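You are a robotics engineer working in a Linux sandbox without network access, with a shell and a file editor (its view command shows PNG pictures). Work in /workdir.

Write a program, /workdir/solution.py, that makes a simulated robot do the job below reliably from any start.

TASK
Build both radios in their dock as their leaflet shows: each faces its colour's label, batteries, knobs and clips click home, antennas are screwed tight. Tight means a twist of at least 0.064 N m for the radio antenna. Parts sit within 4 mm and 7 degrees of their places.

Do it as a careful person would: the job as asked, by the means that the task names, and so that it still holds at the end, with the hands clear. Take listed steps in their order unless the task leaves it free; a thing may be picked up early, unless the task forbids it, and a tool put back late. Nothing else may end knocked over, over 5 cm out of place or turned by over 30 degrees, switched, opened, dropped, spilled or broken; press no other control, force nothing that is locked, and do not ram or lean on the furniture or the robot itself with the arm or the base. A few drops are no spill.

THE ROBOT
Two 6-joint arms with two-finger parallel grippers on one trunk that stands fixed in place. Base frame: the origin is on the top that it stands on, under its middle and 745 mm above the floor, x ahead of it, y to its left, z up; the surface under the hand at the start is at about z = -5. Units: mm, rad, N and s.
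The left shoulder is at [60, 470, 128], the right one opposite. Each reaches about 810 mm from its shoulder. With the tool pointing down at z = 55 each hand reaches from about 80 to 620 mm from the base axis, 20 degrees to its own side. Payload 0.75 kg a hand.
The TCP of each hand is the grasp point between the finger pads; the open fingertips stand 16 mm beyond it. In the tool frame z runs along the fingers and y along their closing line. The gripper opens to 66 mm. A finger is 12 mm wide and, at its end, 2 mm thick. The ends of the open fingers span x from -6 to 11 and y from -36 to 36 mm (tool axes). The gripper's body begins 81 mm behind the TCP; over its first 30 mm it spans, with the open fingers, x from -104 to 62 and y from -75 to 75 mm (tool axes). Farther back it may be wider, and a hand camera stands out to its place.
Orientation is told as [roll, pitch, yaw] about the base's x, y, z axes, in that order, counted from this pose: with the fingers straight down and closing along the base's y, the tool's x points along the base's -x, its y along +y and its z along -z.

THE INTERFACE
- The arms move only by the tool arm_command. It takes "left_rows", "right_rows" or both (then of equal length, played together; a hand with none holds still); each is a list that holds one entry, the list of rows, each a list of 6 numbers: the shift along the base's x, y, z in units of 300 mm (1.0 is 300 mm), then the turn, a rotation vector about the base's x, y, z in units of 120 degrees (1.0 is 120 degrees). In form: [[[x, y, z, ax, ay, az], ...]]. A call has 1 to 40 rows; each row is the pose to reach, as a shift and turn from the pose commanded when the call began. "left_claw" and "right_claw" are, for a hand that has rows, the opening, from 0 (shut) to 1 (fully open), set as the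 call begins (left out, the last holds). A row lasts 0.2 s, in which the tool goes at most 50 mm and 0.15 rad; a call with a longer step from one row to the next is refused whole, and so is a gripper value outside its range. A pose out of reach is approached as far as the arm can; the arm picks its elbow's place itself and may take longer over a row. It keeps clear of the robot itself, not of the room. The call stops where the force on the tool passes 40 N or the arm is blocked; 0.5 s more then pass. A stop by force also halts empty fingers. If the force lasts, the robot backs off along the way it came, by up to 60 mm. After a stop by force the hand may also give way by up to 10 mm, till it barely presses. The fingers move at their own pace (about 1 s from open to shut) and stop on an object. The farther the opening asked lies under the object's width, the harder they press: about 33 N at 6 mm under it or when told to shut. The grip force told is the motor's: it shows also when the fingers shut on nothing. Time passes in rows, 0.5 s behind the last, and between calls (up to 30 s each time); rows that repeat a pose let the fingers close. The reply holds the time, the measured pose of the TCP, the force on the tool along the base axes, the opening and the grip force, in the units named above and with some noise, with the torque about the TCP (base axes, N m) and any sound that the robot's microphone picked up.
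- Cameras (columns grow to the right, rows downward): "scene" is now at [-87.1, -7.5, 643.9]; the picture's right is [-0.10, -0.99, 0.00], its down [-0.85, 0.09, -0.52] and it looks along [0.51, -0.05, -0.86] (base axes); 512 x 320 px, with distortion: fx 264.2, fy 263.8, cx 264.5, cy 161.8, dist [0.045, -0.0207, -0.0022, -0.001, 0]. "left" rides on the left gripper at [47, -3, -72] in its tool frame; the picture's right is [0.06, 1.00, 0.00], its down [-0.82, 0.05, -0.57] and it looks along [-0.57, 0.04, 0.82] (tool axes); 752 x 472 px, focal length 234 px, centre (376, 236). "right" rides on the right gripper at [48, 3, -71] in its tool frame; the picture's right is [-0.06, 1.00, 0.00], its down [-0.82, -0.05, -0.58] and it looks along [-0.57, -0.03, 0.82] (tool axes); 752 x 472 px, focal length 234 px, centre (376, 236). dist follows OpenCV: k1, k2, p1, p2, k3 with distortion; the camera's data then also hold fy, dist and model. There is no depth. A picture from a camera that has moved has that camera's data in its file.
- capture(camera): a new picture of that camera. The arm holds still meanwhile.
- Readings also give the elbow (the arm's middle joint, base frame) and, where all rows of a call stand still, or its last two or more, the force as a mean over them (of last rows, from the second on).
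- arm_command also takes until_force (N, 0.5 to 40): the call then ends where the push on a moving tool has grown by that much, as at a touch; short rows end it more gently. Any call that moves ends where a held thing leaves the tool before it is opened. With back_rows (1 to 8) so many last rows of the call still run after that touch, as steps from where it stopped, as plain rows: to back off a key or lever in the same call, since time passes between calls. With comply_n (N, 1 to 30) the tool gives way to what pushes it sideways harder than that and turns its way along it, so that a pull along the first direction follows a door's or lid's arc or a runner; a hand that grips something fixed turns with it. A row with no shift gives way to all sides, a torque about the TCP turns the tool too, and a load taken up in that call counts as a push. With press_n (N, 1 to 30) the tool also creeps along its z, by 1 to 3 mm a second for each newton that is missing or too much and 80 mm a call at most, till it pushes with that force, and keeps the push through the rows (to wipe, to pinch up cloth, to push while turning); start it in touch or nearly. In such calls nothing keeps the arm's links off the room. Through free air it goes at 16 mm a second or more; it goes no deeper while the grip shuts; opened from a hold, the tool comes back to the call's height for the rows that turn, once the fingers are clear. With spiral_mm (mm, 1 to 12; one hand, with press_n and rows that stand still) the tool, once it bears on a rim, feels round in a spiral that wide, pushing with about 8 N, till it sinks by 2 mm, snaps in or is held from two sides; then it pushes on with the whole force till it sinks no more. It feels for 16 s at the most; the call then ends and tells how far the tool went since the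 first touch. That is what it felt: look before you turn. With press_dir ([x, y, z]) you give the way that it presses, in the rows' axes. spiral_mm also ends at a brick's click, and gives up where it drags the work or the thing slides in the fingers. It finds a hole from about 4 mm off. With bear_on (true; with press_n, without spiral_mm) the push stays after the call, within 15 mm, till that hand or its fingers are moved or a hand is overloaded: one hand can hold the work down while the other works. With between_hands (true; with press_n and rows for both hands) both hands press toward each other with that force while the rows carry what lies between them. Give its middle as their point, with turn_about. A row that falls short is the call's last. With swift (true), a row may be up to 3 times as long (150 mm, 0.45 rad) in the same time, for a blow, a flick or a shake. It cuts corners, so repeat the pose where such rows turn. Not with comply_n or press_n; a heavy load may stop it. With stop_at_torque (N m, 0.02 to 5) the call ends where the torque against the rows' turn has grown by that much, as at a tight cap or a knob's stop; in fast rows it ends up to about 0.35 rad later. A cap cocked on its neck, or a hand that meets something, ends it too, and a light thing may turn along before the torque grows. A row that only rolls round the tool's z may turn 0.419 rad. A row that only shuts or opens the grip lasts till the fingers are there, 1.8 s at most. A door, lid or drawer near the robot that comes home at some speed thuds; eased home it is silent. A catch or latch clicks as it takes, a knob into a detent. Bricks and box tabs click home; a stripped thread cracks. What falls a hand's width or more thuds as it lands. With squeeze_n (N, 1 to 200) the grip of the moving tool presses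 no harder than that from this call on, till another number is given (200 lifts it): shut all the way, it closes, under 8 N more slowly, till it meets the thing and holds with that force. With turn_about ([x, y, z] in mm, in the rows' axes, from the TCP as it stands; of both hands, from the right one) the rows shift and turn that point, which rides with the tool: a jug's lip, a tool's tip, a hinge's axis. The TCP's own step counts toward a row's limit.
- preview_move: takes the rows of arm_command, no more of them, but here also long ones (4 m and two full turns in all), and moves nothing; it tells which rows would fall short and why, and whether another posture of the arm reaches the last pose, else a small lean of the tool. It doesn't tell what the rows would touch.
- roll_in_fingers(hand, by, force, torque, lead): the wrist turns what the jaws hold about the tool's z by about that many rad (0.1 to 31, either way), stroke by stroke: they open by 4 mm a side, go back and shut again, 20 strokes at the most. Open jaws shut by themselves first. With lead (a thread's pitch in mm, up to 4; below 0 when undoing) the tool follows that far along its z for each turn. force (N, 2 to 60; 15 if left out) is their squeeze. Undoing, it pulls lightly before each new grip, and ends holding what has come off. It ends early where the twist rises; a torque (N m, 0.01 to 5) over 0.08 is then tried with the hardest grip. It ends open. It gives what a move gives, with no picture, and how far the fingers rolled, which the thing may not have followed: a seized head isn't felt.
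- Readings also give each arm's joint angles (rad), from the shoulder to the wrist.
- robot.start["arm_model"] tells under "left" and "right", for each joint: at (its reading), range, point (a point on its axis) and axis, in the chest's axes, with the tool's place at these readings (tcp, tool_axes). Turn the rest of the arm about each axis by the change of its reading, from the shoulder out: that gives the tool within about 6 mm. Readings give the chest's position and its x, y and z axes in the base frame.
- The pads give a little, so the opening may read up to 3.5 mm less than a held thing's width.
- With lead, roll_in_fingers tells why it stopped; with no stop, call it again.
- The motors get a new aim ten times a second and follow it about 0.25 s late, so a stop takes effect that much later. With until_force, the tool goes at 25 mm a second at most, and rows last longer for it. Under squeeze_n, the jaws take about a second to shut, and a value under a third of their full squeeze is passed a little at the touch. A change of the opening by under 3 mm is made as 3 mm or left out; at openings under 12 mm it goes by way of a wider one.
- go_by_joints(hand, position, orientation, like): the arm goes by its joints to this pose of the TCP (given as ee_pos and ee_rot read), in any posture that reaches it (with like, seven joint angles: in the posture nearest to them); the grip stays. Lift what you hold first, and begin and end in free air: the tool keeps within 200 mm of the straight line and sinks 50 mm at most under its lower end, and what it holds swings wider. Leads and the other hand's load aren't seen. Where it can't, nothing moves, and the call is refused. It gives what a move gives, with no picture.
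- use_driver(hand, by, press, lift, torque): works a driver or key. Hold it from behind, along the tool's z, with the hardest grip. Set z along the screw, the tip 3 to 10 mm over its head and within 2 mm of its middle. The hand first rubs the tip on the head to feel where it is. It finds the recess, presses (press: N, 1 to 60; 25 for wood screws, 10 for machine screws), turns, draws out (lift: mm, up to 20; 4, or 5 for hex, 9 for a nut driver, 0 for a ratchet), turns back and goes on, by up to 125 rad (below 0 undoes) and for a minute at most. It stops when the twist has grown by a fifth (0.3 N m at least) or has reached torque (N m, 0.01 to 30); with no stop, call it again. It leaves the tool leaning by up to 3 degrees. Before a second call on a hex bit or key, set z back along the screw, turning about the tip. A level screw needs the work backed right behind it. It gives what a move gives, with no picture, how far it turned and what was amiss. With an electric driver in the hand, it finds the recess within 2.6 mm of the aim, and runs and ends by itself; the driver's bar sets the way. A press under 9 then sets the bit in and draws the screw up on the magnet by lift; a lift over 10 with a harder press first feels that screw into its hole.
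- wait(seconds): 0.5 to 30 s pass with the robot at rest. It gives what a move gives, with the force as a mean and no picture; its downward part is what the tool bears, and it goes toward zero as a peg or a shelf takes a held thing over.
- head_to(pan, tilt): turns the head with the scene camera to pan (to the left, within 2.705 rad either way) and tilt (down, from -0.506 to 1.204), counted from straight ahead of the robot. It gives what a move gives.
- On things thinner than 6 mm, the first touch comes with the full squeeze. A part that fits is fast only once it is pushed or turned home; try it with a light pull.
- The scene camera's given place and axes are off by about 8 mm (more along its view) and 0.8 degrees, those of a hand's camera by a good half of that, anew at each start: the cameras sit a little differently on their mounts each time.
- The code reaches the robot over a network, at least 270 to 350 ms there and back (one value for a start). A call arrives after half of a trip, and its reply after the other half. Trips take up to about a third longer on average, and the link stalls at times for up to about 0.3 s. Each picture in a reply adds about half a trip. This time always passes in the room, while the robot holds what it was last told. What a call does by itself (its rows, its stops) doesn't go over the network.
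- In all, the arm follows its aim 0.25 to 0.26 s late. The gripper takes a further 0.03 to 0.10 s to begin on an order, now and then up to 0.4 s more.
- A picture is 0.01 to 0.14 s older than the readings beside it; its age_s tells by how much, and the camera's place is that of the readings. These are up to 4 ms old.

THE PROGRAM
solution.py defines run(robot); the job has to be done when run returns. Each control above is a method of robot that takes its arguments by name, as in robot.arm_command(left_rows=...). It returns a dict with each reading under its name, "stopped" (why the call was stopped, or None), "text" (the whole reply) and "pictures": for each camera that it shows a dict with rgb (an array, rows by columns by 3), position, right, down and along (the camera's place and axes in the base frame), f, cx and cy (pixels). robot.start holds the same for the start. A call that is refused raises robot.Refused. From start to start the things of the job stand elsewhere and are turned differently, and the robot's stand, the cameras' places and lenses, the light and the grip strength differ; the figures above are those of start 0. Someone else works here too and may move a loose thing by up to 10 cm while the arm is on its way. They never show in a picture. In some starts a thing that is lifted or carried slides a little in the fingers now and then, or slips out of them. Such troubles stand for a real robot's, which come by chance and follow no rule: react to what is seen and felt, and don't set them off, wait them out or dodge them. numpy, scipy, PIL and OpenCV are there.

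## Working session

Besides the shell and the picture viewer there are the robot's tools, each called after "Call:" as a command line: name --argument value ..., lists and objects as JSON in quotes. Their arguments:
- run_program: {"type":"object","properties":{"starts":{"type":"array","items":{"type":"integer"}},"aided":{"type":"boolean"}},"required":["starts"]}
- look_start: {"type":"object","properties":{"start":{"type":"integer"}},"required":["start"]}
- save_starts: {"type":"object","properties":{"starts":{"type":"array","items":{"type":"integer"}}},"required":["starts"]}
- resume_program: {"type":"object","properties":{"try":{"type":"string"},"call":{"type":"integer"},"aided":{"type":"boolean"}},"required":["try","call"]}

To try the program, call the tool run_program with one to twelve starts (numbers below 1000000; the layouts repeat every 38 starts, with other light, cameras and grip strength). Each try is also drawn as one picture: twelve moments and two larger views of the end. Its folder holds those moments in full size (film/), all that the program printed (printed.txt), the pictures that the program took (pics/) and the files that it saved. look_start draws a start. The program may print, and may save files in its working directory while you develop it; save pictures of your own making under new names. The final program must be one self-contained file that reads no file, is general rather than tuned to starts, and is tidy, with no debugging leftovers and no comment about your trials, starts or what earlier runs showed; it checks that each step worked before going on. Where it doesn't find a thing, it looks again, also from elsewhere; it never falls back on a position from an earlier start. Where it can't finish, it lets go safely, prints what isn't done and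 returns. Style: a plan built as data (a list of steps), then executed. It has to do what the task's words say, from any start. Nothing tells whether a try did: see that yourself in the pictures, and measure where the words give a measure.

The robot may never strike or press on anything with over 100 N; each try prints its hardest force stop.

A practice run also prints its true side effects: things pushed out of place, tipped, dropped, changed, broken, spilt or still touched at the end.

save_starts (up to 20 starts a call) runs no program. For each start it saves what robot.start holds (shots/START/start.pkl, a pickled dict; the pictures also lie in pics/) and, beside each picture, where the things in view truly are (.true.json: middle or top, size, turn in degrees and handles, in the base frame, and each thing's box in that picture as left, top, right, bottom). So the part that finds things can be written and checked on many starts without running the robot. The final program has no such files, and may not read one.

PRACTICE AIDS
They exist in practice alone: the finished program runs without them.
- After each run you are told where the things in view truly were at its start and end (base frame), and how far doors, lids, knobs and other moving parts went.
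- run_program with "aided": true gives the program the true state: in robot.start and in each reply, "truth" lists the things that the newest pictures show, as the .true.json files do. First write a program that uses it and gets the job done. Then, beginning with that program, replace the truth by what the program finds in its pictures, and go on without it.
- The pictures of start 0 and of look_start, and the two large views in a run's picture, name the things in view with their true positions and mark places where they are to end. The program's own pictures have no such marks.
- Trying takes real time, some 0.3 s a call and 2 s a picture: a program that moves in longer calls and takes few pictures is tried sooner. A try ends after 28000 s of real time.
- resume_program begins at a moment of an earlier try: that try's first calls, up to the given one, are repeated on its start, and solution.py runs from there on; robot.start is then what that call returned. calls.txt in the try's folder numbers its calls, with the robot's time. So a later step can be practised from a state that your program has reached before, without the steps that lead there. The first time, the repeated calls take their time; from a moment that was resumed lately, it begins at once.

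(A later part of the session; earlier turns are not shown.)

```bash
cd /workdir; cat src/a_geometry.py src/b_shapes.py
```

```text
"""Builds the two radios in their dock.

Everything is reckoned in the dock's frame: the origin is under the dock's middle on the board,
x runs from the yellow to the blue label, y away from the labels and z up. Lengths are in mm.
"""
import itertools
from collections import Counter, namedtuple
from contextlib import contextmanager, suppress
from functools import cached_property

import cv2
import numpy as np
from scipy import ndimage
from scipy.spatial import ConvexHull
from scipy.spatial.transform import Rotation


class Setback(Exception):
    """A step did not work out; it may be tried again after another look."""


# ---------------------------------------------------------------- poses (4 x 4, also in stacks)

DEG = np.pi / 180
X, Y, Z = np.eye(3)
DICE = np.random.default_rng(0)


def length(v):
    return np.linalg.norm(v, axis=-1)


def unit(v):
    return v / np.maximum(length(v), 1e-9)[..., None]


def rot(vector):
    vector = np.array(vector, float)
    return Rotation.from_rotvec(vector.reshape(-1, 3)).as_matrix().reshape(vector.shape + (3,))


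def rotvec(matrix):
    return Rotation.from_matrix(matrix.reshape(-1, 3, 3)).as_rotvec().reshape(matrix.shape[:-1])


def pose(place=(0, 0, 0), turn=np.eye(3)):
    stack = np.broadcast_shapes(np.shape(place)[:-1], np.shape(turn)[:-2])
    result = np.zeros(stack + (4, 4))
    result[..., :3, :3], result[..., :3, 3], result[..., 3, 3] = turn, place, 1
    return result


def spin(vector):
    return pose(turn=rot(vector))


def inv(frame):
    back = frame[..., :3, :3].swapaxes(-1, -2)
    return pose(-(back @ frame[..., :3, 3:])[..., 0], back)


def carry(frame, points):
    """Points given in the frame (or in each of a stack of frames), in the outer axes."""
    shift = frame[:3, 3] if frame.ndim == 2 else frame[..., None, :3, 3]
    return np.asarray(points, float) @ frame[..., :3, :3].swapaxes(-1, -2) + shift


def moved(frame, step):
    """The frame shifted by step[:3] and turned about its own origin by step[3:], along the outer axes."""
    return pose(frame[..., :3, 3] + step[..., :3], rot(step[..., 3:]) @ frame[..., :3, :3])


def change(start, end):
    """The step with which moved() leads from start to end."""
    turn = end[..., :3, :3] @ start[..., :3, :3].swapaxes(-1, -2)
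    return np.concatenate([end[..., :3, 3] - start[..., :3, 3], rotvec(turn)], -1)


def swing(a, b):
    """The shortest turn that takes direction a to direction b."""
    axis = np.cross(a, b)
    return unit(axis) * np.arctan2(length(axis), np.dot(a, b))


def doubt(shift, turn):
    """The covariance of a step, from its spreads in mm and in degrees."""
    return np.diag(np.r_[np.ones(3) * shift, np.ones(3) * turn * DEG] ** 2)


# ---------------------------------------------------------------- solids

# Each ink is the mix of red, green and blue that is higher inside an outline than outside.
NONE, DARK, LIGHT, YELLOW, BLUE, RED, GREY = range(7)
INKS = np.array([[0, 0, 0], [-.33, -.34, -.33], [.33, .34, .33], [.5, .5, -1], [-1, 0, 1],
                 [1, -.5, -.5], [.33, .34, .33]], np.float32)


class Solid:
    """A convex piece: the hull of some corners, grown by a rounding."""

    def __init__(self, corners, ink=NONE, rounding=0.0, spacing=2.5):
        self.corners, self.ink, self.rounding, self.spacing = np.array(corners, float), ink, rounding, spacing
        hull = ConvexHull(self.corners)
        planes = hull.equations[np.unique(hull.equations.round(3) + 0.0, axis=0, return_index=True)[1]]
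        self.normals, self.offsets = planes[:, :3], planes[:, 3] - rounding
        edges = {}
        for i, near in enumerate(hull.neighbors):
            for j in near:
                one, other = hull.equations[i, :3], hull.equations[j, :3]
                if i < j and one @ other < 0.9999:
                    edges[tuple(sorted(set(hull.simplices[i]) & set(hull.simplices[j])))] = one, other
        samples = []
        for (i, j), (one, other) in sorted(edges.items()):
            a, run = self.corners[i], self.corners[j] - self.corners[i]
            count = int(length(run) / spacing + 0.73)
            samples += [(a + run * (k + .5) / count, run / count, one, other) for k in range(count)]
        self.samples = np.array(samples).reshape(-1, 4, 3)

    def distance(self, columns):
        return (self.normals @ columns + self.offsets[:, None]).max(0)

    def entry(self, eye, points):
        """At what share of the way from the eye to each point the piece begins (inf: missed)."""
        slope, height = (points - eye) @ self.normals.T, self.normals @ eye + self.offsets
        cut = -height / np.where(np.abs(slope) < 1e-9, 1e-9, slope)
        near, far = np.where(slope < 0, cut, 0).max(1), np.where(slope >= 0, cut, np.inf).min(1)
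        return np.where(near < far, near, np.inf)

    def outline(self, eye):
        """Points of the outline as seen from the eye, the way out of it at each, and the angle that each spans."""
        point, run, one, other = self.samples.transpose(1, 0, 2)
        ray = point - eye
        rim = ((ray * one).sum(1) + self.rounding) * ((ray * other).sum(1) + self.rounding) < 0
        across = np.cross(run[rim], ray[rim])
        out = unit(across) * np.sign((across * (one + other)[rim]).sum(1))[:, None]
        return point[rim] + self.rounding * out, out, length(across) / length(ray[rim]) ** 2


def box(x, y, z, ink=NONE, rounding=0.0, spacing=2.5):
    spans = [(min(span) + rounding, max(span) - rounding) for span in (x, y, z)]
    return Solid(list(itertools.product(*spans)), ink, rounding, spacing)


def lathe(x, y, rings, ink=NONE, rounding=0.0, spacing=2.0, sides=20):
    """An upright round piece; rings are (height, radius)."""
    angles = (np.arange(sides) + .5) * 2 * np.pi / sides
    low, high = rings[0][0] + rounding, rings[-1][0] - rounding
    return Solid([(x + (r - rounding) * np.cos(a), y + (r - rounding) * np.sin(a), np.clip(z, low, high))
                  for z, r in rings for a in angles], ink, rounding, spacing)


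class Shape:
    """Solids that form one rigid thing, with points spread over its edges."""

    def __init__(self, *solids):
        self.solids = solids
        rims = np.vstack([s.samples[:, 0] + s.rounding * unit(s.samples[:, 2] + s.samples[:, 3]) for s in solids])
        self.points = rims[np.unique(np.round(rims / 4.5), axis=0, return_index=True)[1]]
        self.low = np.min([s.corners.min(0) - s.rounding for s in solids], 0)
        self.high = np.max([s.corners.max(0) + s.rounding for s in solids], 0)
        self.middle, self.radius = (self.low + self.high) / 2, length(self.high - self.low) / 2

    def joined(self, other, place):
        return Shape(*self.solids, *[Solid(s.corners + place, s.ink, s.rounding, s.spacing) for s in other.solids])


class Thing:
    """A shape at a pose."""

    def __init__(self, shape, frame=np.eye(4)):
        self.shape, self.pose = shape, frame

    @property
    def middle(self):
        return carry(self.pose, self.shape.middle)

    def distance(self, points, within=np.inf):
        """How far the points are from the thing; beyond `within` a lower bound will do."""
        back, half = inv(self.pose), (self.shape.high - self.shape.low)[:, None] / 2
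        local = back[:3, :3] @ np.reshape(points, (-1, 3)).T + back[:3, 3:]
        bound = np.sqrt((np.maximum(np.abs(local - self.shape.middle[:, None]) - half, 0) ** 2).sum(0))
        near = np.flatnonzero(bound <= within)
        exact = np.min([solid.distance(local[:, near]) for solid in self.shape.solids], 0)
        bound[near] = np.where(bound[near] > 0, np.maximum(exact, bound[near]), exact)
        return bound.reshape(np.shape(points)[:-1])

    def meets(self, eye, points):
        """For each solid: which rays from the eye through the points pass near, its ink and its entry on them."""
        ray, centre = unit(points - eye), self.middle - eye
        near = np.flatnonzero(centre @ centre - np.maximum(ray @ centre, 0) ** 2 < self.shape.radius ** 2)
        if len(near):
            back = inv(self.pose)
            eye, local = carry(back, eye), carry(back, points[near])
            for solid in self.shape.solids:
                yield near, solid.ink, solid.entry(eye, local)


def in_sight(eye, point, things):
    return all(entry[0] > 1 for thing in things for _, _, entry in thing.meets(eye, point[None]))


def trace(*what):  # DEBUG
    print(*["(" + " ".join("%g" % (round(x, 1) + 0) for x in w) + ")" if isinstance(w, np.ndarray) else round(w, 2) if isinstance(w, float) else w for w in what], file=open("trace.txt", "a"))  # DEBUG


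# ---------------------------------------------------------------- the things of the job

TABLE_Z = -10.0
DOCK_TOP, POCKET_Z = 42.0, 20.0
SIDES = (-1, 1)

DOCK = Thing(Shape(
    box((-100, 100), (-55, 55), (0, DOCK_TOP), DARK, 2, 4),
    box((-78, -22), (-49, -30), (42.1, 42.3), YELLOW), box((22, 78), (-49, -30), (42.1, 42.3), BLUE),
    *[box((s * 20.5, s * 79.5), (-21.5, 21.5), (42, 42.05), DARK) for s in SIDES]))
BOARD = Thing(Shape(box((-380, 380), (-110, 130), (-.6, -.5), LIGHT, 0, 8),
                    box((-379.5, 379.5), (-109.5, 129.5), (TABLE_Z, -.7), spacing=50)))
BOARD_RIM = Thing(Shape(*[box((s * 379, s * 380), (-110, 130), (TABLE_Z, 0), spacing=50) for s in SIDES],
                        *[box((-380, 380), (y - .5, y + .5), (TABLE_Z, 0), spacing=50) for y in (-110, 130)]))
STANDS = [Thing(shape, pose((s * x, y, 0))) for s in SIDES for x, y, shape in (
    (270, 70, Shape(*[box((-20, 20), (k * 9, k * 13), (0, 18), GREY, .5) for k in SIDES])),
    (325, -30, Shape(box((-12, 12), (-8, 8), (0, 62), GREY, 1))),
    (345, 70, Shape(lathe(0, 0, [(0, 12), (10, 12)], GREY))))]
FIXTURES = [DOCK, BOARD] + STANDS
SHEET = np.array([(-210, -92, 1), (210, -92, 1), (210, 43, 265), (-210, 43, 265)], float)
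LEAFLET = Shape(Solid([*SHEET - 4 * Y, *SHEET + 3 * Y], spacing=50),
                Solid([*SHEET * (.7, 1, 1), (-147, 96, 0), (147, 96, 0)], spacing=50))


def body_shape(ink):
    """A radio's body, from the middle of its underside; the screen looks along -y."""
    return Shape(box((-28, 28), (-20, 2), (0, 110), ink, 4), box((-28, 28), (-8, 20), (0, 26), ink, 3.6),
                 *[box((s * 25, s * 28), (-2, 13.6), (22, 84.5), ink, .5) for s in SIDES],
                 *[lathe(x, -9, [(110, 3), (118, 3)], sides=8) for x in (-19.3, 0, 19.3)],
                 box((-22, 22), (-20.3, -20.1), (37, 102), DARK), box((-28.3, -28.1), (-15, -3), (58, 90), DARK))


BATTERY = Shape(box((-24, 24), (-8, 8), (0, 78), DARK, 2), box((-17, 17), (8.1, 8.3), (20, 50), LIGHT))
CLIP = Shape(box((-15, 15), (-10.5, 10.5), (55, 68), DARK, 1.8), box((-12, 12), (7.6, 10.5), (0, 56), DARK, .4))
GREY_KNOB = Shape(lathe(0, 0, [(0, 7.4), (22, 7.4)], GREY, 1.2, 1.2),
                  *[lathe(0, 0, [(z - .1, 6.8), (z + .1, 6.8)], GREY) for z in (0, 22)])
RED_KNOB = Shape(lathe(0, 0, [(0, 7.1), (17, 7.1)], RED, 1, 1.2))
ANTENNA = Shape(lathe(0, 0, [(0, 7.5), (46, 7.5), (55, 5.5)], DARK), lathe(0, 0, [(53, 5.5), (85, 5)], DARK, 1))


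def finger_pieces(sections, side, ink=NONE, spacing=4.0):
    """Solids between cross-sections (z, x from, x to, y from, y to); y counts outward from the pad."""
    rings = [[(x, side * y, z) for x in (x0, x1) for y in (y0, y1)] for z, x0, x1, y0, y1 in sections]
    return [Solid(a + b, ink, 0, spacing) for a, b in zip(rings, rings[1:])]


FINGER_TIP = [(16, -1.47, 8.37, 0, 1.88), (-15, -12.67, 14.62, 3.09, 15.43)]
FINGER_ROOT = [(-14, -12.67, 14.62, 2.8, 15.43), (-35, -27, 22, 4, 25), (-45, -31, 29, 5, 28),
               (-56, -31, 29, 5.5, 29), (-72, -22, 22, 5.5, 30)]
FINGERS = [Shape(*finger_pieces(FINGER_TIP, s, DARK, 1), *finger_pieces(FINGER_ROOT, s, spacing=12)) for s in SIDES]
OPEN = 66.0


def fingers_at(tool, gap):
    return [Thing(shape, tool @ pose(Y * s * gap / 2)) for s, shape in zip(SIDES, FINGERS)]


# ---------------------------------------------------------------- kinds of parts and ways to hold them

PAD_X, TIP_Z = 3.5, 16.0  # the middle of the pads and the fingers' ends, in the tool's frame
PINCH = np.array([PAD_X, 0, 12])
STAND_OFF, LIFT = 50.0, 45.0  # how far the tool comes along its fingers to a part, and how far it leaves upward
TILTS = [0, 180] + [s * t for s in SIDES for t in (15, 30, 38, 45, 52, 60, 75, 90, 105, 120, 135, 150)]
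Grip = namedtuple("Grip", "pose width opening cost")


def backed(tool, by):
    return tool @ pose(-Z * by)


def lifted(tool, by):
    return pose(Z * by) @ tool


class Kind:
    """A kind of part; its rests are the tilts about x, in degrees, at which it can be put down."""

    def __init__(self, name, shape, ink, is_round, rests, choice):
        self.name, self.shape, self.ink, self.round, self.rests = name, shape, ink, is_round, rests
        self.footprint = np.prod(sorted(shape.high - shape.low)[:2])
        self.grips = [grip for grip in choice if self.room(grip.pose, grip.width + 6) > 2
                      and self.room(backed(grip.pose, STAND_OFF), grip.opening) > 8]

    def room(self, tool, gap):
        """How far the fingers stay from the part itself."""
        return min(Thing(self.shape).distance(carry(f.pose, f.shape.points)).min() for f in fingers_at(tool, gap))


def grips(across, width, points, fits, cost=0.0, tilts=TILTS, way=-Z):
    """Tool poses in a part's frame that pinch it at these points, coming this way or tilted away from it.

    Each fit tells how far the fingertips pass the point, and how much wider than the part they open.
    """
    found = []
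    for (k, point), tilt, (n, (depth, play)), s in itertools.product(enumerate(points), tilts, enumerate(fits), SIDES):
        along = rot(across * tilt * DEG) @ way
        turn = np.stack([np.cross(s * across, along), s * across, along], 1)
        tool = pose(point - turn @ (PAD_X, 0, TIP_Z - depth), turn)
        found.append(Grip(tool, width, min(width + play, OPEN), cost + .5 * k + 1.5 * n))
    return found


DEEP, SHALLOW = [(7, 12), (3, 12), (2, 6)], [(6, 12), (3, 12), (.5, 12), (.5, 6)]
EDGEWISE = [(3, 12), (4.5, 6), (3, 6)]
BODY_GRIPS = [
    *grips(Y, 22, [(0, -9, 94), (0, -9, 60), (0, -9, 103)], [(18, 12), (7, 12)]),
    *grips(X, 56, [(0, -9, 97), (0, -7, 50), (0, 0, 16)], [(6, 12)], 1),
    *grips(Y, 22, [(-18, -9, 97)], [(7, 12)], 1, (-45, -60, -75, -90)),
    *grips(Y, 22, [(18, -9, 97)], [(7, 12)], 1, (45, 60, 75, 90))]
YELLOW_BODY = Kind("yellow body", body_shape(YELLOW), YELLOW, False, (0, 90, -96), BODY_GRIPS)
BLUE_BODY = Kind("blue body", body_shape(BLUE), BLUE, False, (0, 90, -96), BODY_GRIPS)
BATTERIES = Kind("battery", BATTERY, DARK, False, (0, 90, -90),
                 grips(X, 48, [(0, 0, 66), (0, 0, 39), (0, 0, 10)], DEEP) + grips(Y, 16, [(0, 0, 64)], DEEP[:1], 1)
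                 + grips(X, 48, [(0, 3.5, 72), (0, 5.5, 72)], DEEP[:2], 0, [0]))
CLIPS = Kind("clip", CLIP, DARK, False, (72, -90),
             grips(X, 30, [(0, 0, 61.5), (0, 5, 61.5)], [(13, 12)] + DEEP) + grips(Y, 21, [(0, 0, 64)], [(4, 12)], 1)
             + grips(X, 24, [(0, 9, 38), (0, 9, 20)], EDGEWISE, 4, [s * t for s in SIDES for t in (45, 70, 95)]))
GREY_KNOBS = Kind("grey knob", GREY_KNOB, GREY, True, (0, 90, -90),
                  grips(X, 14.8, [(0, 0, 11), (0, 0, 15)], SHALLOW) + grips(Z, 22, [(0, 0, 11)], SHALLOW, 1, [0], -Y))
RED_KNOBS = Kind("red knob", RED_KNOB, RED, True, (0, 90, -90),
                 grips(X, 14.2, [(0, 0, 10)], SHALLOW) + grips(Z, 17, [(0, 0, 8.5)], SHALLOW, 1, [0], -Y))
ANTENNAS = Kind("antenna", ANTENNA, DARK, True, (0, 90, -90), grips(X, 15, [(0, 0, 38)], SHALLOW))
KNOBS = GREY_KNOBS, RED_KNOBS


class Part(Thing):
    """A thing to be built in, with the views that show it where it is now."""

    def __init__(self, kind, frame, views=()):
        super().__init__(kind.shape, frame)
        self.kind, self.views, self.doubtful = kind, list(views), False

    def flip(self, axis):
        self.pose = self.pose @ pose(self.shape.middle, rot(axis * np.pi)) @ pose(-self.shape.middle)
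        return self
```

```bash
cd /workdir; cat src/d_arm.py src/e_room.py
```

```text
# ---------------------------------------------------------------- an arm

UPPER_ARM, FOREARM, HAND = np.array([59.55, 0, 300]), 300.0, 199.7
EASY_SPAN = 584.0  # from shoulder to wrist
LOWEST = np.array([-3.0, -1.7, .47, -2.6, .3, -2.97])
HIGHEST = np.array([3.0, 1.17, 2.95, 2.6, 2.1, 2.97])
EASY_RANGE = (-2.9, -1.6, .7, -2.5, .35, -2.9), (2.9, 1.1, 2.9, 2.5, 1.78, 2.9)  # for the turning points of a way
SAG = np.array([0, -.017, -.007, 0, 0, 0])  # by how much a joint's aim has to lead it against gravity
FRICTION = np.array([.002, .010, .005, .0025, .003, .002])  # and against friction, either way
STIFFNESS = np.array([43, 265, 227, 10, 37, 10]) * 1000.0  # N mm per rad
DOWN = np.diag([-1.0, 1, -1])


def links(joints):
    """Elbow and tool pose, seen from the shoulder."""
    q = np.moveaxis(np.asarray(joints), -1, 0)[..., None]
    waist = rot(Z * q[0])
    elbow, forearm = waist @ rot(Y * q[1]) @ UPPER_ARM, waist @ rot(Y * (q[1] + q[2]))
    hand = forearm @ rot(Z * q[3]) @ rot(Y * q[4]) @ rot(Z * q[5])
    return elbow, pose(elbow + forearm[..., 2] * FOREARM + hand[..., 2] * HAND, hand)


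def joints_for(tool):
    """The joint angles for a tool pose seen from the shoulder; out of reach, the elbow comes out straight."""
    x, y, z = np.moveaxis(tool[..., :3, 3] - tool[..., :3, 2] * HAND, -1, 0)
    span, upper, crank = np.sqrt(x * x + y * y + z * z), length(UPPER_ARM), np.arctan2(UPPER_ARM[0], UPPER_ARM[2])
    waist = np.arctan2(y, x)
    lean = np.arctan2(np.hypot(x, y), z)
    lean -= np.arccos(np.clip((upper ** 2 + span ** 2 - FOREARM ** 2) / (2 * upper * span), -1, 1))
    bend = np.arccos(np.clip((span ** 2 - upper ** 2 - FOREARM ** 2) / (2 * upper * FOREARM), -1, 1))
    m = (rot(Z * waist[..., None]) @ rot(Y * (lean + bend)[..., None])).swapaxes(-1, -2) @ tool[..., :3, :3]
    return np.stack([waist, lean - crank, bend + crank, np.arctan2(m[..., 1, 2], m[..., 0, 2]),
                     np.arccos(np.clip(m[..., 2, 2], -1, 1)), np.arctan2(m[..., 2, 1], -m[..., 2, 0])], -1)


def within_limits(joints):
    bracket_free = (joints[..., 4] < 1.8) | (np.abs(joints[..., 5]) < 2.1)
    return ((joints > LOWEST) & (joints < HIGHEST)).all(-1) & bracket_free


class Calibration:
    """Learns from the hand's pictures where the shoulder, the joints' zeros and the camera truly are."""

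    LOOSE = np.r_[[12] * 3, [1.2 * DEG] * 3, np.array([.1, 1, 1, 4, 2, 2]) * DEG, [4] * 3, [.7 * DEG] * 3]
    NOISE = doubt(.35, .08)

    def __init__(self, shoulder, mount):
        self.nominal = shoulder, mount
        self.errors, self.spread = np.zeros(18), np.diag(self.LOOSE ** 2)
        self.sightings, self.finger_sighting = [], None

    def shoulder(self, errors=None):
        return moved(self.nominal[0], (self.errors if errors is None else errors)[..., :6])

    def mount(self, errors=None):
        return moved(self.nominal[1], (self.errors if errors is None else errors)[..., 12:])

    def tool(self, joints, errors=None):
        errors = self.errors if errors is None else errors
        return self.shoulder(errors) @ links(joints + errors[..., 6:12])[1]

    def elbow(self, joints):
        return carry(self.shoulder(), links(joints + self.errors[6:12])[0])

    def camera(self, joints, errors=None):
        return self.tool(joints, errors) @ self.mount(errors)

    def joints(self, tool):
        return joints_for(inv(self.shoulder()) @ tool) - self.errors[6:12]

    def slopes(self, model):
        """How a pose that depends on the errors changes with each of them (... x 6 x 18)."""
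        trials = self.errors + np.diag(self.LOOSE) * 1e-3
        here = model(self.errors)
        steps = change(here, model(trials.reshape((18,) + (1,) * (here.ndim - 2) + (18,))))
        return np.moveaxis(steps, 0, -1) / (self.LOOSE * 1e-3)

    def camera_doubt(self, joints):
        slopes = self.slopes(lambda errors: self.camera(joints, errors))
        return slopes @ self.spread @ slopes.T + self.NOISE

    def add(self, joints, camera, system):
        """Takes in that the camera was found at that pose, with the normal equations that held it there."""
        self.sightings.append((joints, camera, np.linalg.solve(np.eye(6) + system[:, :6] @ self.NOISE, system)))
        self.solve()

    def add_fingers(self, mount, system):
        self.finger_sighting = mount, np.linalg.solve(np.eye(6) + system[:, :6] @ doubt(.15, .03), system)
        self.solve()

    def solve(self):
        joints, cameras, systems = (np.array(column) for column in zip(*self.sightings))
        terms = [(lambda errors: self.camera(joints, errors), cameras, systems)]
        if self.finger_sighting:
            mount, system = self.finger_sighting
            terms.append((lambda errors: self.mount(errors) @ np.eye(4)[None], mount[None], system[None]))
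        for robust in (0, 1, 1):
            matrix, vector = np.diag(self.LOOSE ** -2.0), -self.errors / self.LOOSE ** 2
            for model, found, system in terms:
                miss, slopes = change(found, model(self.errors))[..., None], self.slopes(model)
                strain = system[..., :6] @ miss
                trusted = slopes.swapaxes(1, 2) / (1 + robust * (miss * strain).sum(1) / 20)[..., None]
                matrix += (trusted @ system[..., :6] @ slopes).sum(0)
                vector += (trusted @ (system[..., 6:] - strain)).sum(0)[:, 0]
            self.spread = np.linalg.inv(matrix)
            self.errors = self.errors + self.spread @ vector


class Arm:
    """One arm: its readings, its moves in the dock's frame and its camera."""

    def __init__(self, robot, side):
        self.robot, self.side, self.name = robot, side, "left" if side < 0 else "right"
        self.shoulder = pose((60, -470 * side, 128))
        self.snaps = self.pops = 0  # heard as parts click home, and as they come loose again
        self.read(robot.start)
        self.lead = np.clip(0, SAG - FRICTION, SAG + FRICTION)  # of each joint's aim over the joint
        self.mount = inv(self.shoulder @ links(self.joints)[1]) @ camera_pose(robot.start["pictures"][self.name])
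        self.rest = joints_for(pose((210, 0, 170), DOWN))
        self.model = self.base = self.load = self.grasp = None

    def read(self, reply):
        turn = Rotation.from_euler("xyz", reply[self.name + "_ee_rot"]).as_matrix() @ DOWN
        self.joints = joints_for(inv(self.shoulder) @ pose(reply[self.name + "_ee_pos"], turn))
        self.gap, self.force = reply[self.name + "_finger_gap"], np.array(reply[self.name + "_wrist_force"])
        self.twist = -turn[:, 2] @ reply[self.name + "_moment"]
        heard = str(reply.get("heard"))
        self.snaps, self.pops = self.snaps + heard.count("snap"), self.pops + heard.count("pop")
        return reply

    @property
    def clicks(self):
        return self.snaps - self.pops

    @property
    def tool(self):
        return self.model.tool(self.joints)

    def eased(self, tool):
        """The tool pose, leaned toward the shoulder about its fingertips where the arm would else be stretched."""
        outward = tool[..., :3, 3] - self.model.shoulder()[:3, 3]
        lean = np.clip((length(outward - tool[..., :3, 2] * HAND) - EASY_SPAN) / (.85 * HAND), 0, .4)
        step = np.concatenate([0 * outward, unit(np.cross(outward, Z)) * lean[..., None]], -1)
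        return moved(tool @ pose(PINCH), step) @ pose(-PINCH)

    def command(self, rows, gap=None, **options):
        """Plays the rows; returns why they were stopped, or None."""
        if gap is not None:
            options[self.name + "_claw"] = float(np.clip(gap / OPEN, 0, 1))
        try:
            return self.read(self.robot.arm_command(**{self.name + "_rows": [rows.tolist()]}, **options))["stopped"]
        except self.robot.Refused as refusal:
            raise Setback(str(refusal)) from refusal

    def follow(self, path, gap=None, dwell=1, push=None, **options):
        """Goes through these joint angles, one a row, aiming ahead of each joint by what it trails.

        A move that is to end in touch has a push: so many newtons are to bear straight down at its end.
        """
        steps = np.diff([self.joints, *path], axis=0)
        aims = path + SAG + FRICTION * np.sign(steps) * (np.abs(steps) > 5e-4)
        if push:
            levers = (links(path[-1])[1][2, 3] - links(path[-1] + 1e-3 * np.eye(6))[1][:, 2, 3]) / 1e-3
            aims += np.linspace(.5, 1, len(aims) + 1)[1:, None] * push * levers / STIFFNESS
        jump = change(links(self.joints + self.lead)[1], links(aims[0])[1])
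        extra_rows = int(max(length(jump[:3]) / 47, length(jump[3:]) / .14))
        ramp = np.linspace(self.joints + self.lead, aims[0], extra_rows + 2)
        aims = np.vstack([ramp[1:-1], aims] + [aims[-1]] * dwell)
        for batch in (aims[k:k + 40] for k in range(0, max(len(aims) - 1, 1), 39)):
            rows = change(links(self.joints + self.lead)[1], links(batch)[1]) / np.repeat([300, 120 * DEG], 3)
            stopped = self.command(rows, gap, **options)
            self.lead = np.clip(0 if stopped else batch[-1] - self.joints, SAG - FRICTION, SAG + FRICTION)
            if stopped and push is None:
                raise Setback("the %s arm was %s" % (self.name, stopped))
            if stopped:
                return
        sliding = np.abs(steps[-2:].sum(0)) > 2 * FRICTION + .005
        self.lead = np.where(sliding, aims[-1] - path[-1], self.lead) if push is None else aims[-1] - self.joints

    def paced(self, corners, speed=34.0):
        """Rows along straight pieces between joint angles, gathering and losing speed gently."""
        corners = [self.joints, *corners]
        fine = np.vstack([np.linspace(a, b, 40) for a, b in zip(corners, corners[1:])])
        steps = change(links(fine[:-1])[1], links(fine[1:])[1])
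        joint_steps = np.abs(np.diff(fine, axis=0)).max(1)
        cost = np.max([length(steps[:, :3]) / speed, length(steps[:, 3:]) / .115, joint_steps / .16], 0)
        way = np.r_[0, np.cumsum(cost + 1e-9)]
        count = int(way[-1] + 1.9)
        pace = np.minimum(1, .55 * np.minimum(np.arange(count) + 1, count - np.arange(count)))
        marks = np.cumsum(pace) / pace.sum() * way[-1]
        return np.stack([np.interp(marks, way, column) for column in fine.T], 1)

    def line(self, goal, start=None):
        """Joint angles along the straight line of the tool to a pose."""
        start = self.tool if start is None else start
        step = change(start, goal)
        count = int(max(length(step[:3]) / 8, length(step[3:]) / .08)) + 1
        return self.model.joints(moved(start, np.linspace(0, 1, count + 1)[1:, None] * step))

    def slide(self, goal, speed=12.0, **options):
        return self.follow(self.paced(self.line(goal), speed), **options)

    def trim(self, goal, point, within=.7, height=1.5):
        """Brings a point of the tool to where the goal has it; the outer joints, which stick least, do the last bit."""
        target, outer = carry(goal, point), np.eye(6)[2:5]
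        for _ in range(6):
            miss = target - carry(self.tool, point)
            if length(miss[:2]) > 3.5 or length(change(self.tool, goal)[3:]) > 1.5 * DEG:
                self.slide(goal)
            elif length(miss[:2]) > within or abs(miss[2]) > height:
                slopes = (carry(self.model.tool(self.joints + 1e-3 * outer), [point])[:, 0] - target + miss) / 1e-3
                used = slice(0 if abs(miss[2]) > .7 * height or abs(goal[2, 2]) < .9 else 1, 3)
                weight = np.array([1, 1, .5])
                step = np.linalg.lstsq((slopes[used] * weight).T, miss * weight, rcond=.1)[0] @ outer[used]
                self.follow([self.joints + .8 * step])
            else:
                break
        _ > 3 and trace("trim", _, target - carry(self.tool, point), change(self.tool, goal)[3:] / DEG)  # DEBUG

    def roll(self, angle, pace, **options):
        """Turns the hand about its own axis, by so many rad a row."""
        axis, count = links(self.joints + self.lead)[1][:3, 2], int(abs(angle) / pace) + 1
        turns = rotvec(rot(np.minimum(np.arange(1, count + 3) / count, 1)[:, None] * angle * axis))
        return self.command(np.c_[0 * turns, turns / (120 * DEG)], **options)

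    def grip(self, gap, **options):
        self.command(np.zeros((2, 6)), gap, **options)

    def capture(self):
        """A view from the hand's camera at the pose that the calibration expects."""
        picture = self.robot.capture(camera=self.name)["pictures"][self.name]
        view = View(picture, self.model.camera(self.joints))
        view.blind = view.cover(fingers_at(self.tool, self.gap), 4 if self.model.finger_sighting else 14)
        view.arm, view.joints = self, self.joints  # DEBUG
        return view


# ---------------------------------------------------------------- keeping clear

def finger_balls():
    """Balls (x, y, z, radius) on the skin of a finger; y counts outward from the pad."""
    sections = np.array([(-70, -25, 25, 6, 30), (-50, -31, 30, 6, 28), (-35, -26, 24, 5, 25),
                         (-15, -16.5, 16.5, 3, 17), (0, -9, 13, 1.2, 10), (16, -2, 9, 0, 2.5)])
    balls = []
    for z in (16, 12, 8, 4, 0, -5, -10, -15, -22, -29, -36, -44, -52, -61):
        x0, x1, y0, y1 = (np.interp(z, sections[:, 0], column) for column in sections.T[1:])
        spacing = 6 - (z - 16) / 10
        across = [(x, y) for x in np.linspace(x0, x1, int((x1 - x0) / spacing) + 2) for y in (y0, y1)]
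        along = [(x, y) for x in (x0, x1) for y in np.linspace(y0, y1, int((y1 - y0) / spacing) + 2)[1:-1]]
        balls += [(x, y, z, 0) for x, y in across + along]
    return np.array(balls)


FINGER_BALLS = finger_balls()
HAND_BALLS = np.array([(x, y, -85, 20) for x in (-22, 0, 22) for y in np.linspace(-63, 63, 7)]
                      + [(x, y, -115, 29) for x in (-54, -79, -104) for y in (-13, 13)]
                      + [(0, 0, z, 40) for z in (-115, -145, -175, -205)] + [(47, 0, -82, 19)])
FOREARM_SHARES, FOREARM_RADIUS = np.linspace(0, .9, 8)[:, None], 42.0
TRUNK = Shape(lathe(0, 0, [(-20, 58), (50, 58)], spacing=30), lathe(0, 0, [(0, 35), (700, 35)], spacing=30))
ARM_BASE = Shape(box((-200, 0), (-107, 107), (-150, -107), spacing=50),
                 box((0, 107), (-107, 107), (-129, -128), DARK, spacing=50),
                 *[box(x, y, (-150, -126), DARK, spacing=50)
                   for x, y in (((104, 110), (-110, 110)), ((0, 110), (104, 110)), ((0, 110), (-110, -104)))],
                 lathe(0, 0, [(-128, 112), (-115, 112), (-98, 90)], DARK, spacing=30, sides=8),
                 *[lathe(0, 0, [(-128, radius), (top, radius)], spacing=30) for top, radius in ((-47, 78), (50, 58))])

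# where the robot does not let a hand go, seen from that arm's shoulder
GUARDED = Thing(Shape(*[lathe(22 * x, 22 * y, [(-160, 85), (-38, 85)], NONE, 14, 30) for x in SIDES for y in SIDES],
                      *[lathe(0, 0, [(-160, r), (top, r)], NONE, 12, 30) for top, r in ((-39, 108), (70, 60))]))


def hand_balls(gap, load=None, grasp=None):
    """Groups of balls that stand for the hand, and for the shape that it holds by that grasp, in the tool's frame."""
    fingers = np.vstack([(FINGER_BALLS + (0, gap / 2, 0, 0)) * (1, s, 1, 1) for s in SIDES])
    groups = [HAND_BALLS, fingers[fingers[:, 2] > -12], fingers[fingers[:, 2] <= -12]]
    return groups + ([np.pad(carry(inv(grasp), load.points), ((0, 0), (0, 1)))] if load else [])


def room_for(centres, radii, things, within):
    """For each set of balls, how far it stays from the table and the things, up to `within`."""
    room = np.minimum((centres[..., 2] - radii).min(-1) - TABLE_Z, within)
    reach, columns = within + np.max(radii), np.ascontiguousarray(centres.swapaxes(1, 2))
    low, high = columns.min(2), columns.max(2)
    for thing in things:
        corners = carry(thing.pose, list(itertools.product(*zip(thing.shape.low, thing.shape.high))))
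        near = (room > -25) & (low < corners.max(0) + reach).all(1) & (high > corners.min(0) - reach).all(1)
        if near.any():
            room[near] = np.minimum(room[near], (thing.distance(centres[near], reach) - radii).min(-1))
    return room


def hand_room(tools, balls, things, within=15.0):
    room = np.full(len(tools), float(within))
    for group in balls:
        open_ = room > -25
        room[open_] = np.minimum(room[open_], room_for(carry(tools[open_], group[:, :3]), group[:, 3], things, within))
    return room


def forearm(arm, joints):
    elbows, wrists = arm.model.elbow(joints), carry(arm.model.tool(joints), [-Z * HAND])
    return elbows[:, None] * (1 - FOREARM_SHARES) + wrists * FOREARM_SHARES


def arm_room(arm, joints, balls, things, within=15.0):
    """For each posture, how far the hand and the forearm stay from the things and from the arm's own base."""
    if len(joints) > 1000:
        return np.concatenate([arm_room(arm, half, balls, things, within) for half in np.array_split(joints, 2)])
    room = np.minimum(hand_room(arm.model.tool(joints), balls, things, within),
                      room_for(forearm(arm, joints), FOREARM_RADIUS, things, within))
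    tools, hand = links(joints)[1], np.vstack(balls[:3])
    near = length(tools[:, :2, 3]) < 270
    if near.any():
        from_guard = GUARDED.distance(carry(tools[near], hand[:, :3]), 50) - hand[:, 3]
        room[near] = np.minimum(room[near], 2 * from_guard.min(1))
    return room


def arm_as_things(arm):
    """Coarse hulls around an arm's links, for the other arm to keep off."""
    star = np.array(list(itertools.product((-1, 1), repeat=3))) * .85
    balls, elbow = np.vstack(hand_balls(arm.gap)), arm.model.elbow(arm.joints)
    hand = carry(arm.tool, (balls[:, None, :3] + star * (balls[:, None, 3:] + 3)).reshape(-1, 3))
    limbs = [np.vstack([end + star * FOREARM_RADIUS for end in (elbow, other)])
             for other in (carry(arm.tool, -Z * HAND), arm.model.shoulder()[:3, 3])]
    return [Thing(Shape(Solid(corners, spacing=30))) for corners in [hand] + limbs]


def low_ways(arm, goal, count=500):
    """Ways to the goal for a load that should not have far to fall; the lowest and shortest come first."""
    shares, by_joints = np.linspace(0, 1, 21), arm.model.tool(np.linspace(arm.joints, goal, 21))
    start, end = by_joints[[0, -1]]
    a, b, ways = start[:3, 3], end[:3, 3], []
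    for k in range(count):
        bends = a + np.sort(DICE.uniform(-.3, 1.3, (2, 1)), 0).clip(0, 1) * (b - a)
        bends += DICE.uniform((-140, -140, 0), (140, 140, 170), (2, 3)) * DICE.uniform(0, 1, 3) * min(k / 100, 1)
        corners = np.array([a, *bends, b])
        marks = np.r_[0, np.cumsum(length(np.diff(corners, axis=0)) + 1)]
        places = np.stack([np.interp(shares * marks[-1], marks, column) for column in corners.T], 1)
        turns = (by_joints if k % 2 else moved(start, shares[:, None] * change(start, end)))[:, :3, :3]
        ways.append(((marks[-1] + 300) * places[:, 2].mean(), pose(places, turns)))
    joints = arm.model.joints(arm.eased(np.array([way for _, way in sorted(ways, key=lambda way: way[0])])))
    joints[:, 0], joints[:, -1] = arm.joints, goal
    return joints[within_limits(joints[:, 2:-2]).all(1) & (np.abs(np.diff(joints, axis=1)).max((1, 2)) < .45), 1:]


def find_way(arm, goal, balls, things):
    """Joint angles to pass on a free way to the goal, or None."""
    ends = np.array([arm.joints, goal])
    room_at_ends = np.minimum(arm_room(arm, ends, balls, things, 20) - 1.5, 18)
    tips = arm.model.tool(ends)[:, :3, 3]

    def clear(joints):
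        away = length(arm.model.tool(joints)[:, None, :3, 3] - tips)
        needed = np.minimum((room_at_ends + .15 * np.maximum(away - 10, 0)).min(1), 18)
        return (within_limits(joints) | (away.min(1) < 60)) & (arm_room(arm, joints, balls, things, 20) >= needed)

    def free(a, b):
        return clear(np.linspace(a, b, int(np.max(np.abs(b - a) * (6, 6, 5, 2, 2.5, 1.3)) * 6) + 2)).all()

    def raised(joints, by):
        higher = arm.model.joints(moved(arm.model.tool(joints), np.r_[Z * by, 0, 0, 0]))
        higher[[3, 5]] = np.where(np.abs(higher - joints)[[3, 5]].max() < 1, higher[[3, 5]], joints[[3, 5]])
        return higher.clip(*EASY_RANGE)

    if arm.load:
        ways = low_ways(arm, goal)
        for station in (9, 4, 14, 1, 17, 7, 12):
            ways = ways[clear(ways[:, station])] if len(ways) else ways
        for way in ways[:20]:
            if all(free(a, b) for a, b in zip([ends[0], *way], way)):
                return way
    if free(*ends):
        return [goal]
    for up, down in ((60, 0), (0, 60), (60, 60), (130, 0), (0, 130), (130, 60), (60, 130), (130, 130), (220, 220)):
        corners = [ends[0], raised(ends[0], up), raised(goal, down), goal]
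        if all(free(a, b) for a, b in zip(corners, corners[1:])):
            return corners[1:]
    trees = [[[end]] for end in ends]
    for k in range(1500):
        tree, other = trees[k % 2], trees[1 - k % 2]
        branch = tree[DICE.integers(len(tree))]
        twig = (raised(branch[-1], DICE.uniform(0, 200))
                + DICE.normal(size=6) * (.2, .1, .1, .3, .1, .6) * DICE.uniform()
                + DICE.uniform(-.3, .4) * np.array([0, -1, 1, 0, 0, 0])).clip(*EASY_RANGE)
        if free(branch[-1], twig):
            tree.append([*branch, twig])
            for onward in sorted(other, key=lambda onward: length(onward[-1] - twig) + len(onward))[:2]:
                if free(twig, onward[-1]):
                    return (onward + tree[-1][::-1] if k % 2 else tree[-1] + onward[::-1])[1:]
    return None
```

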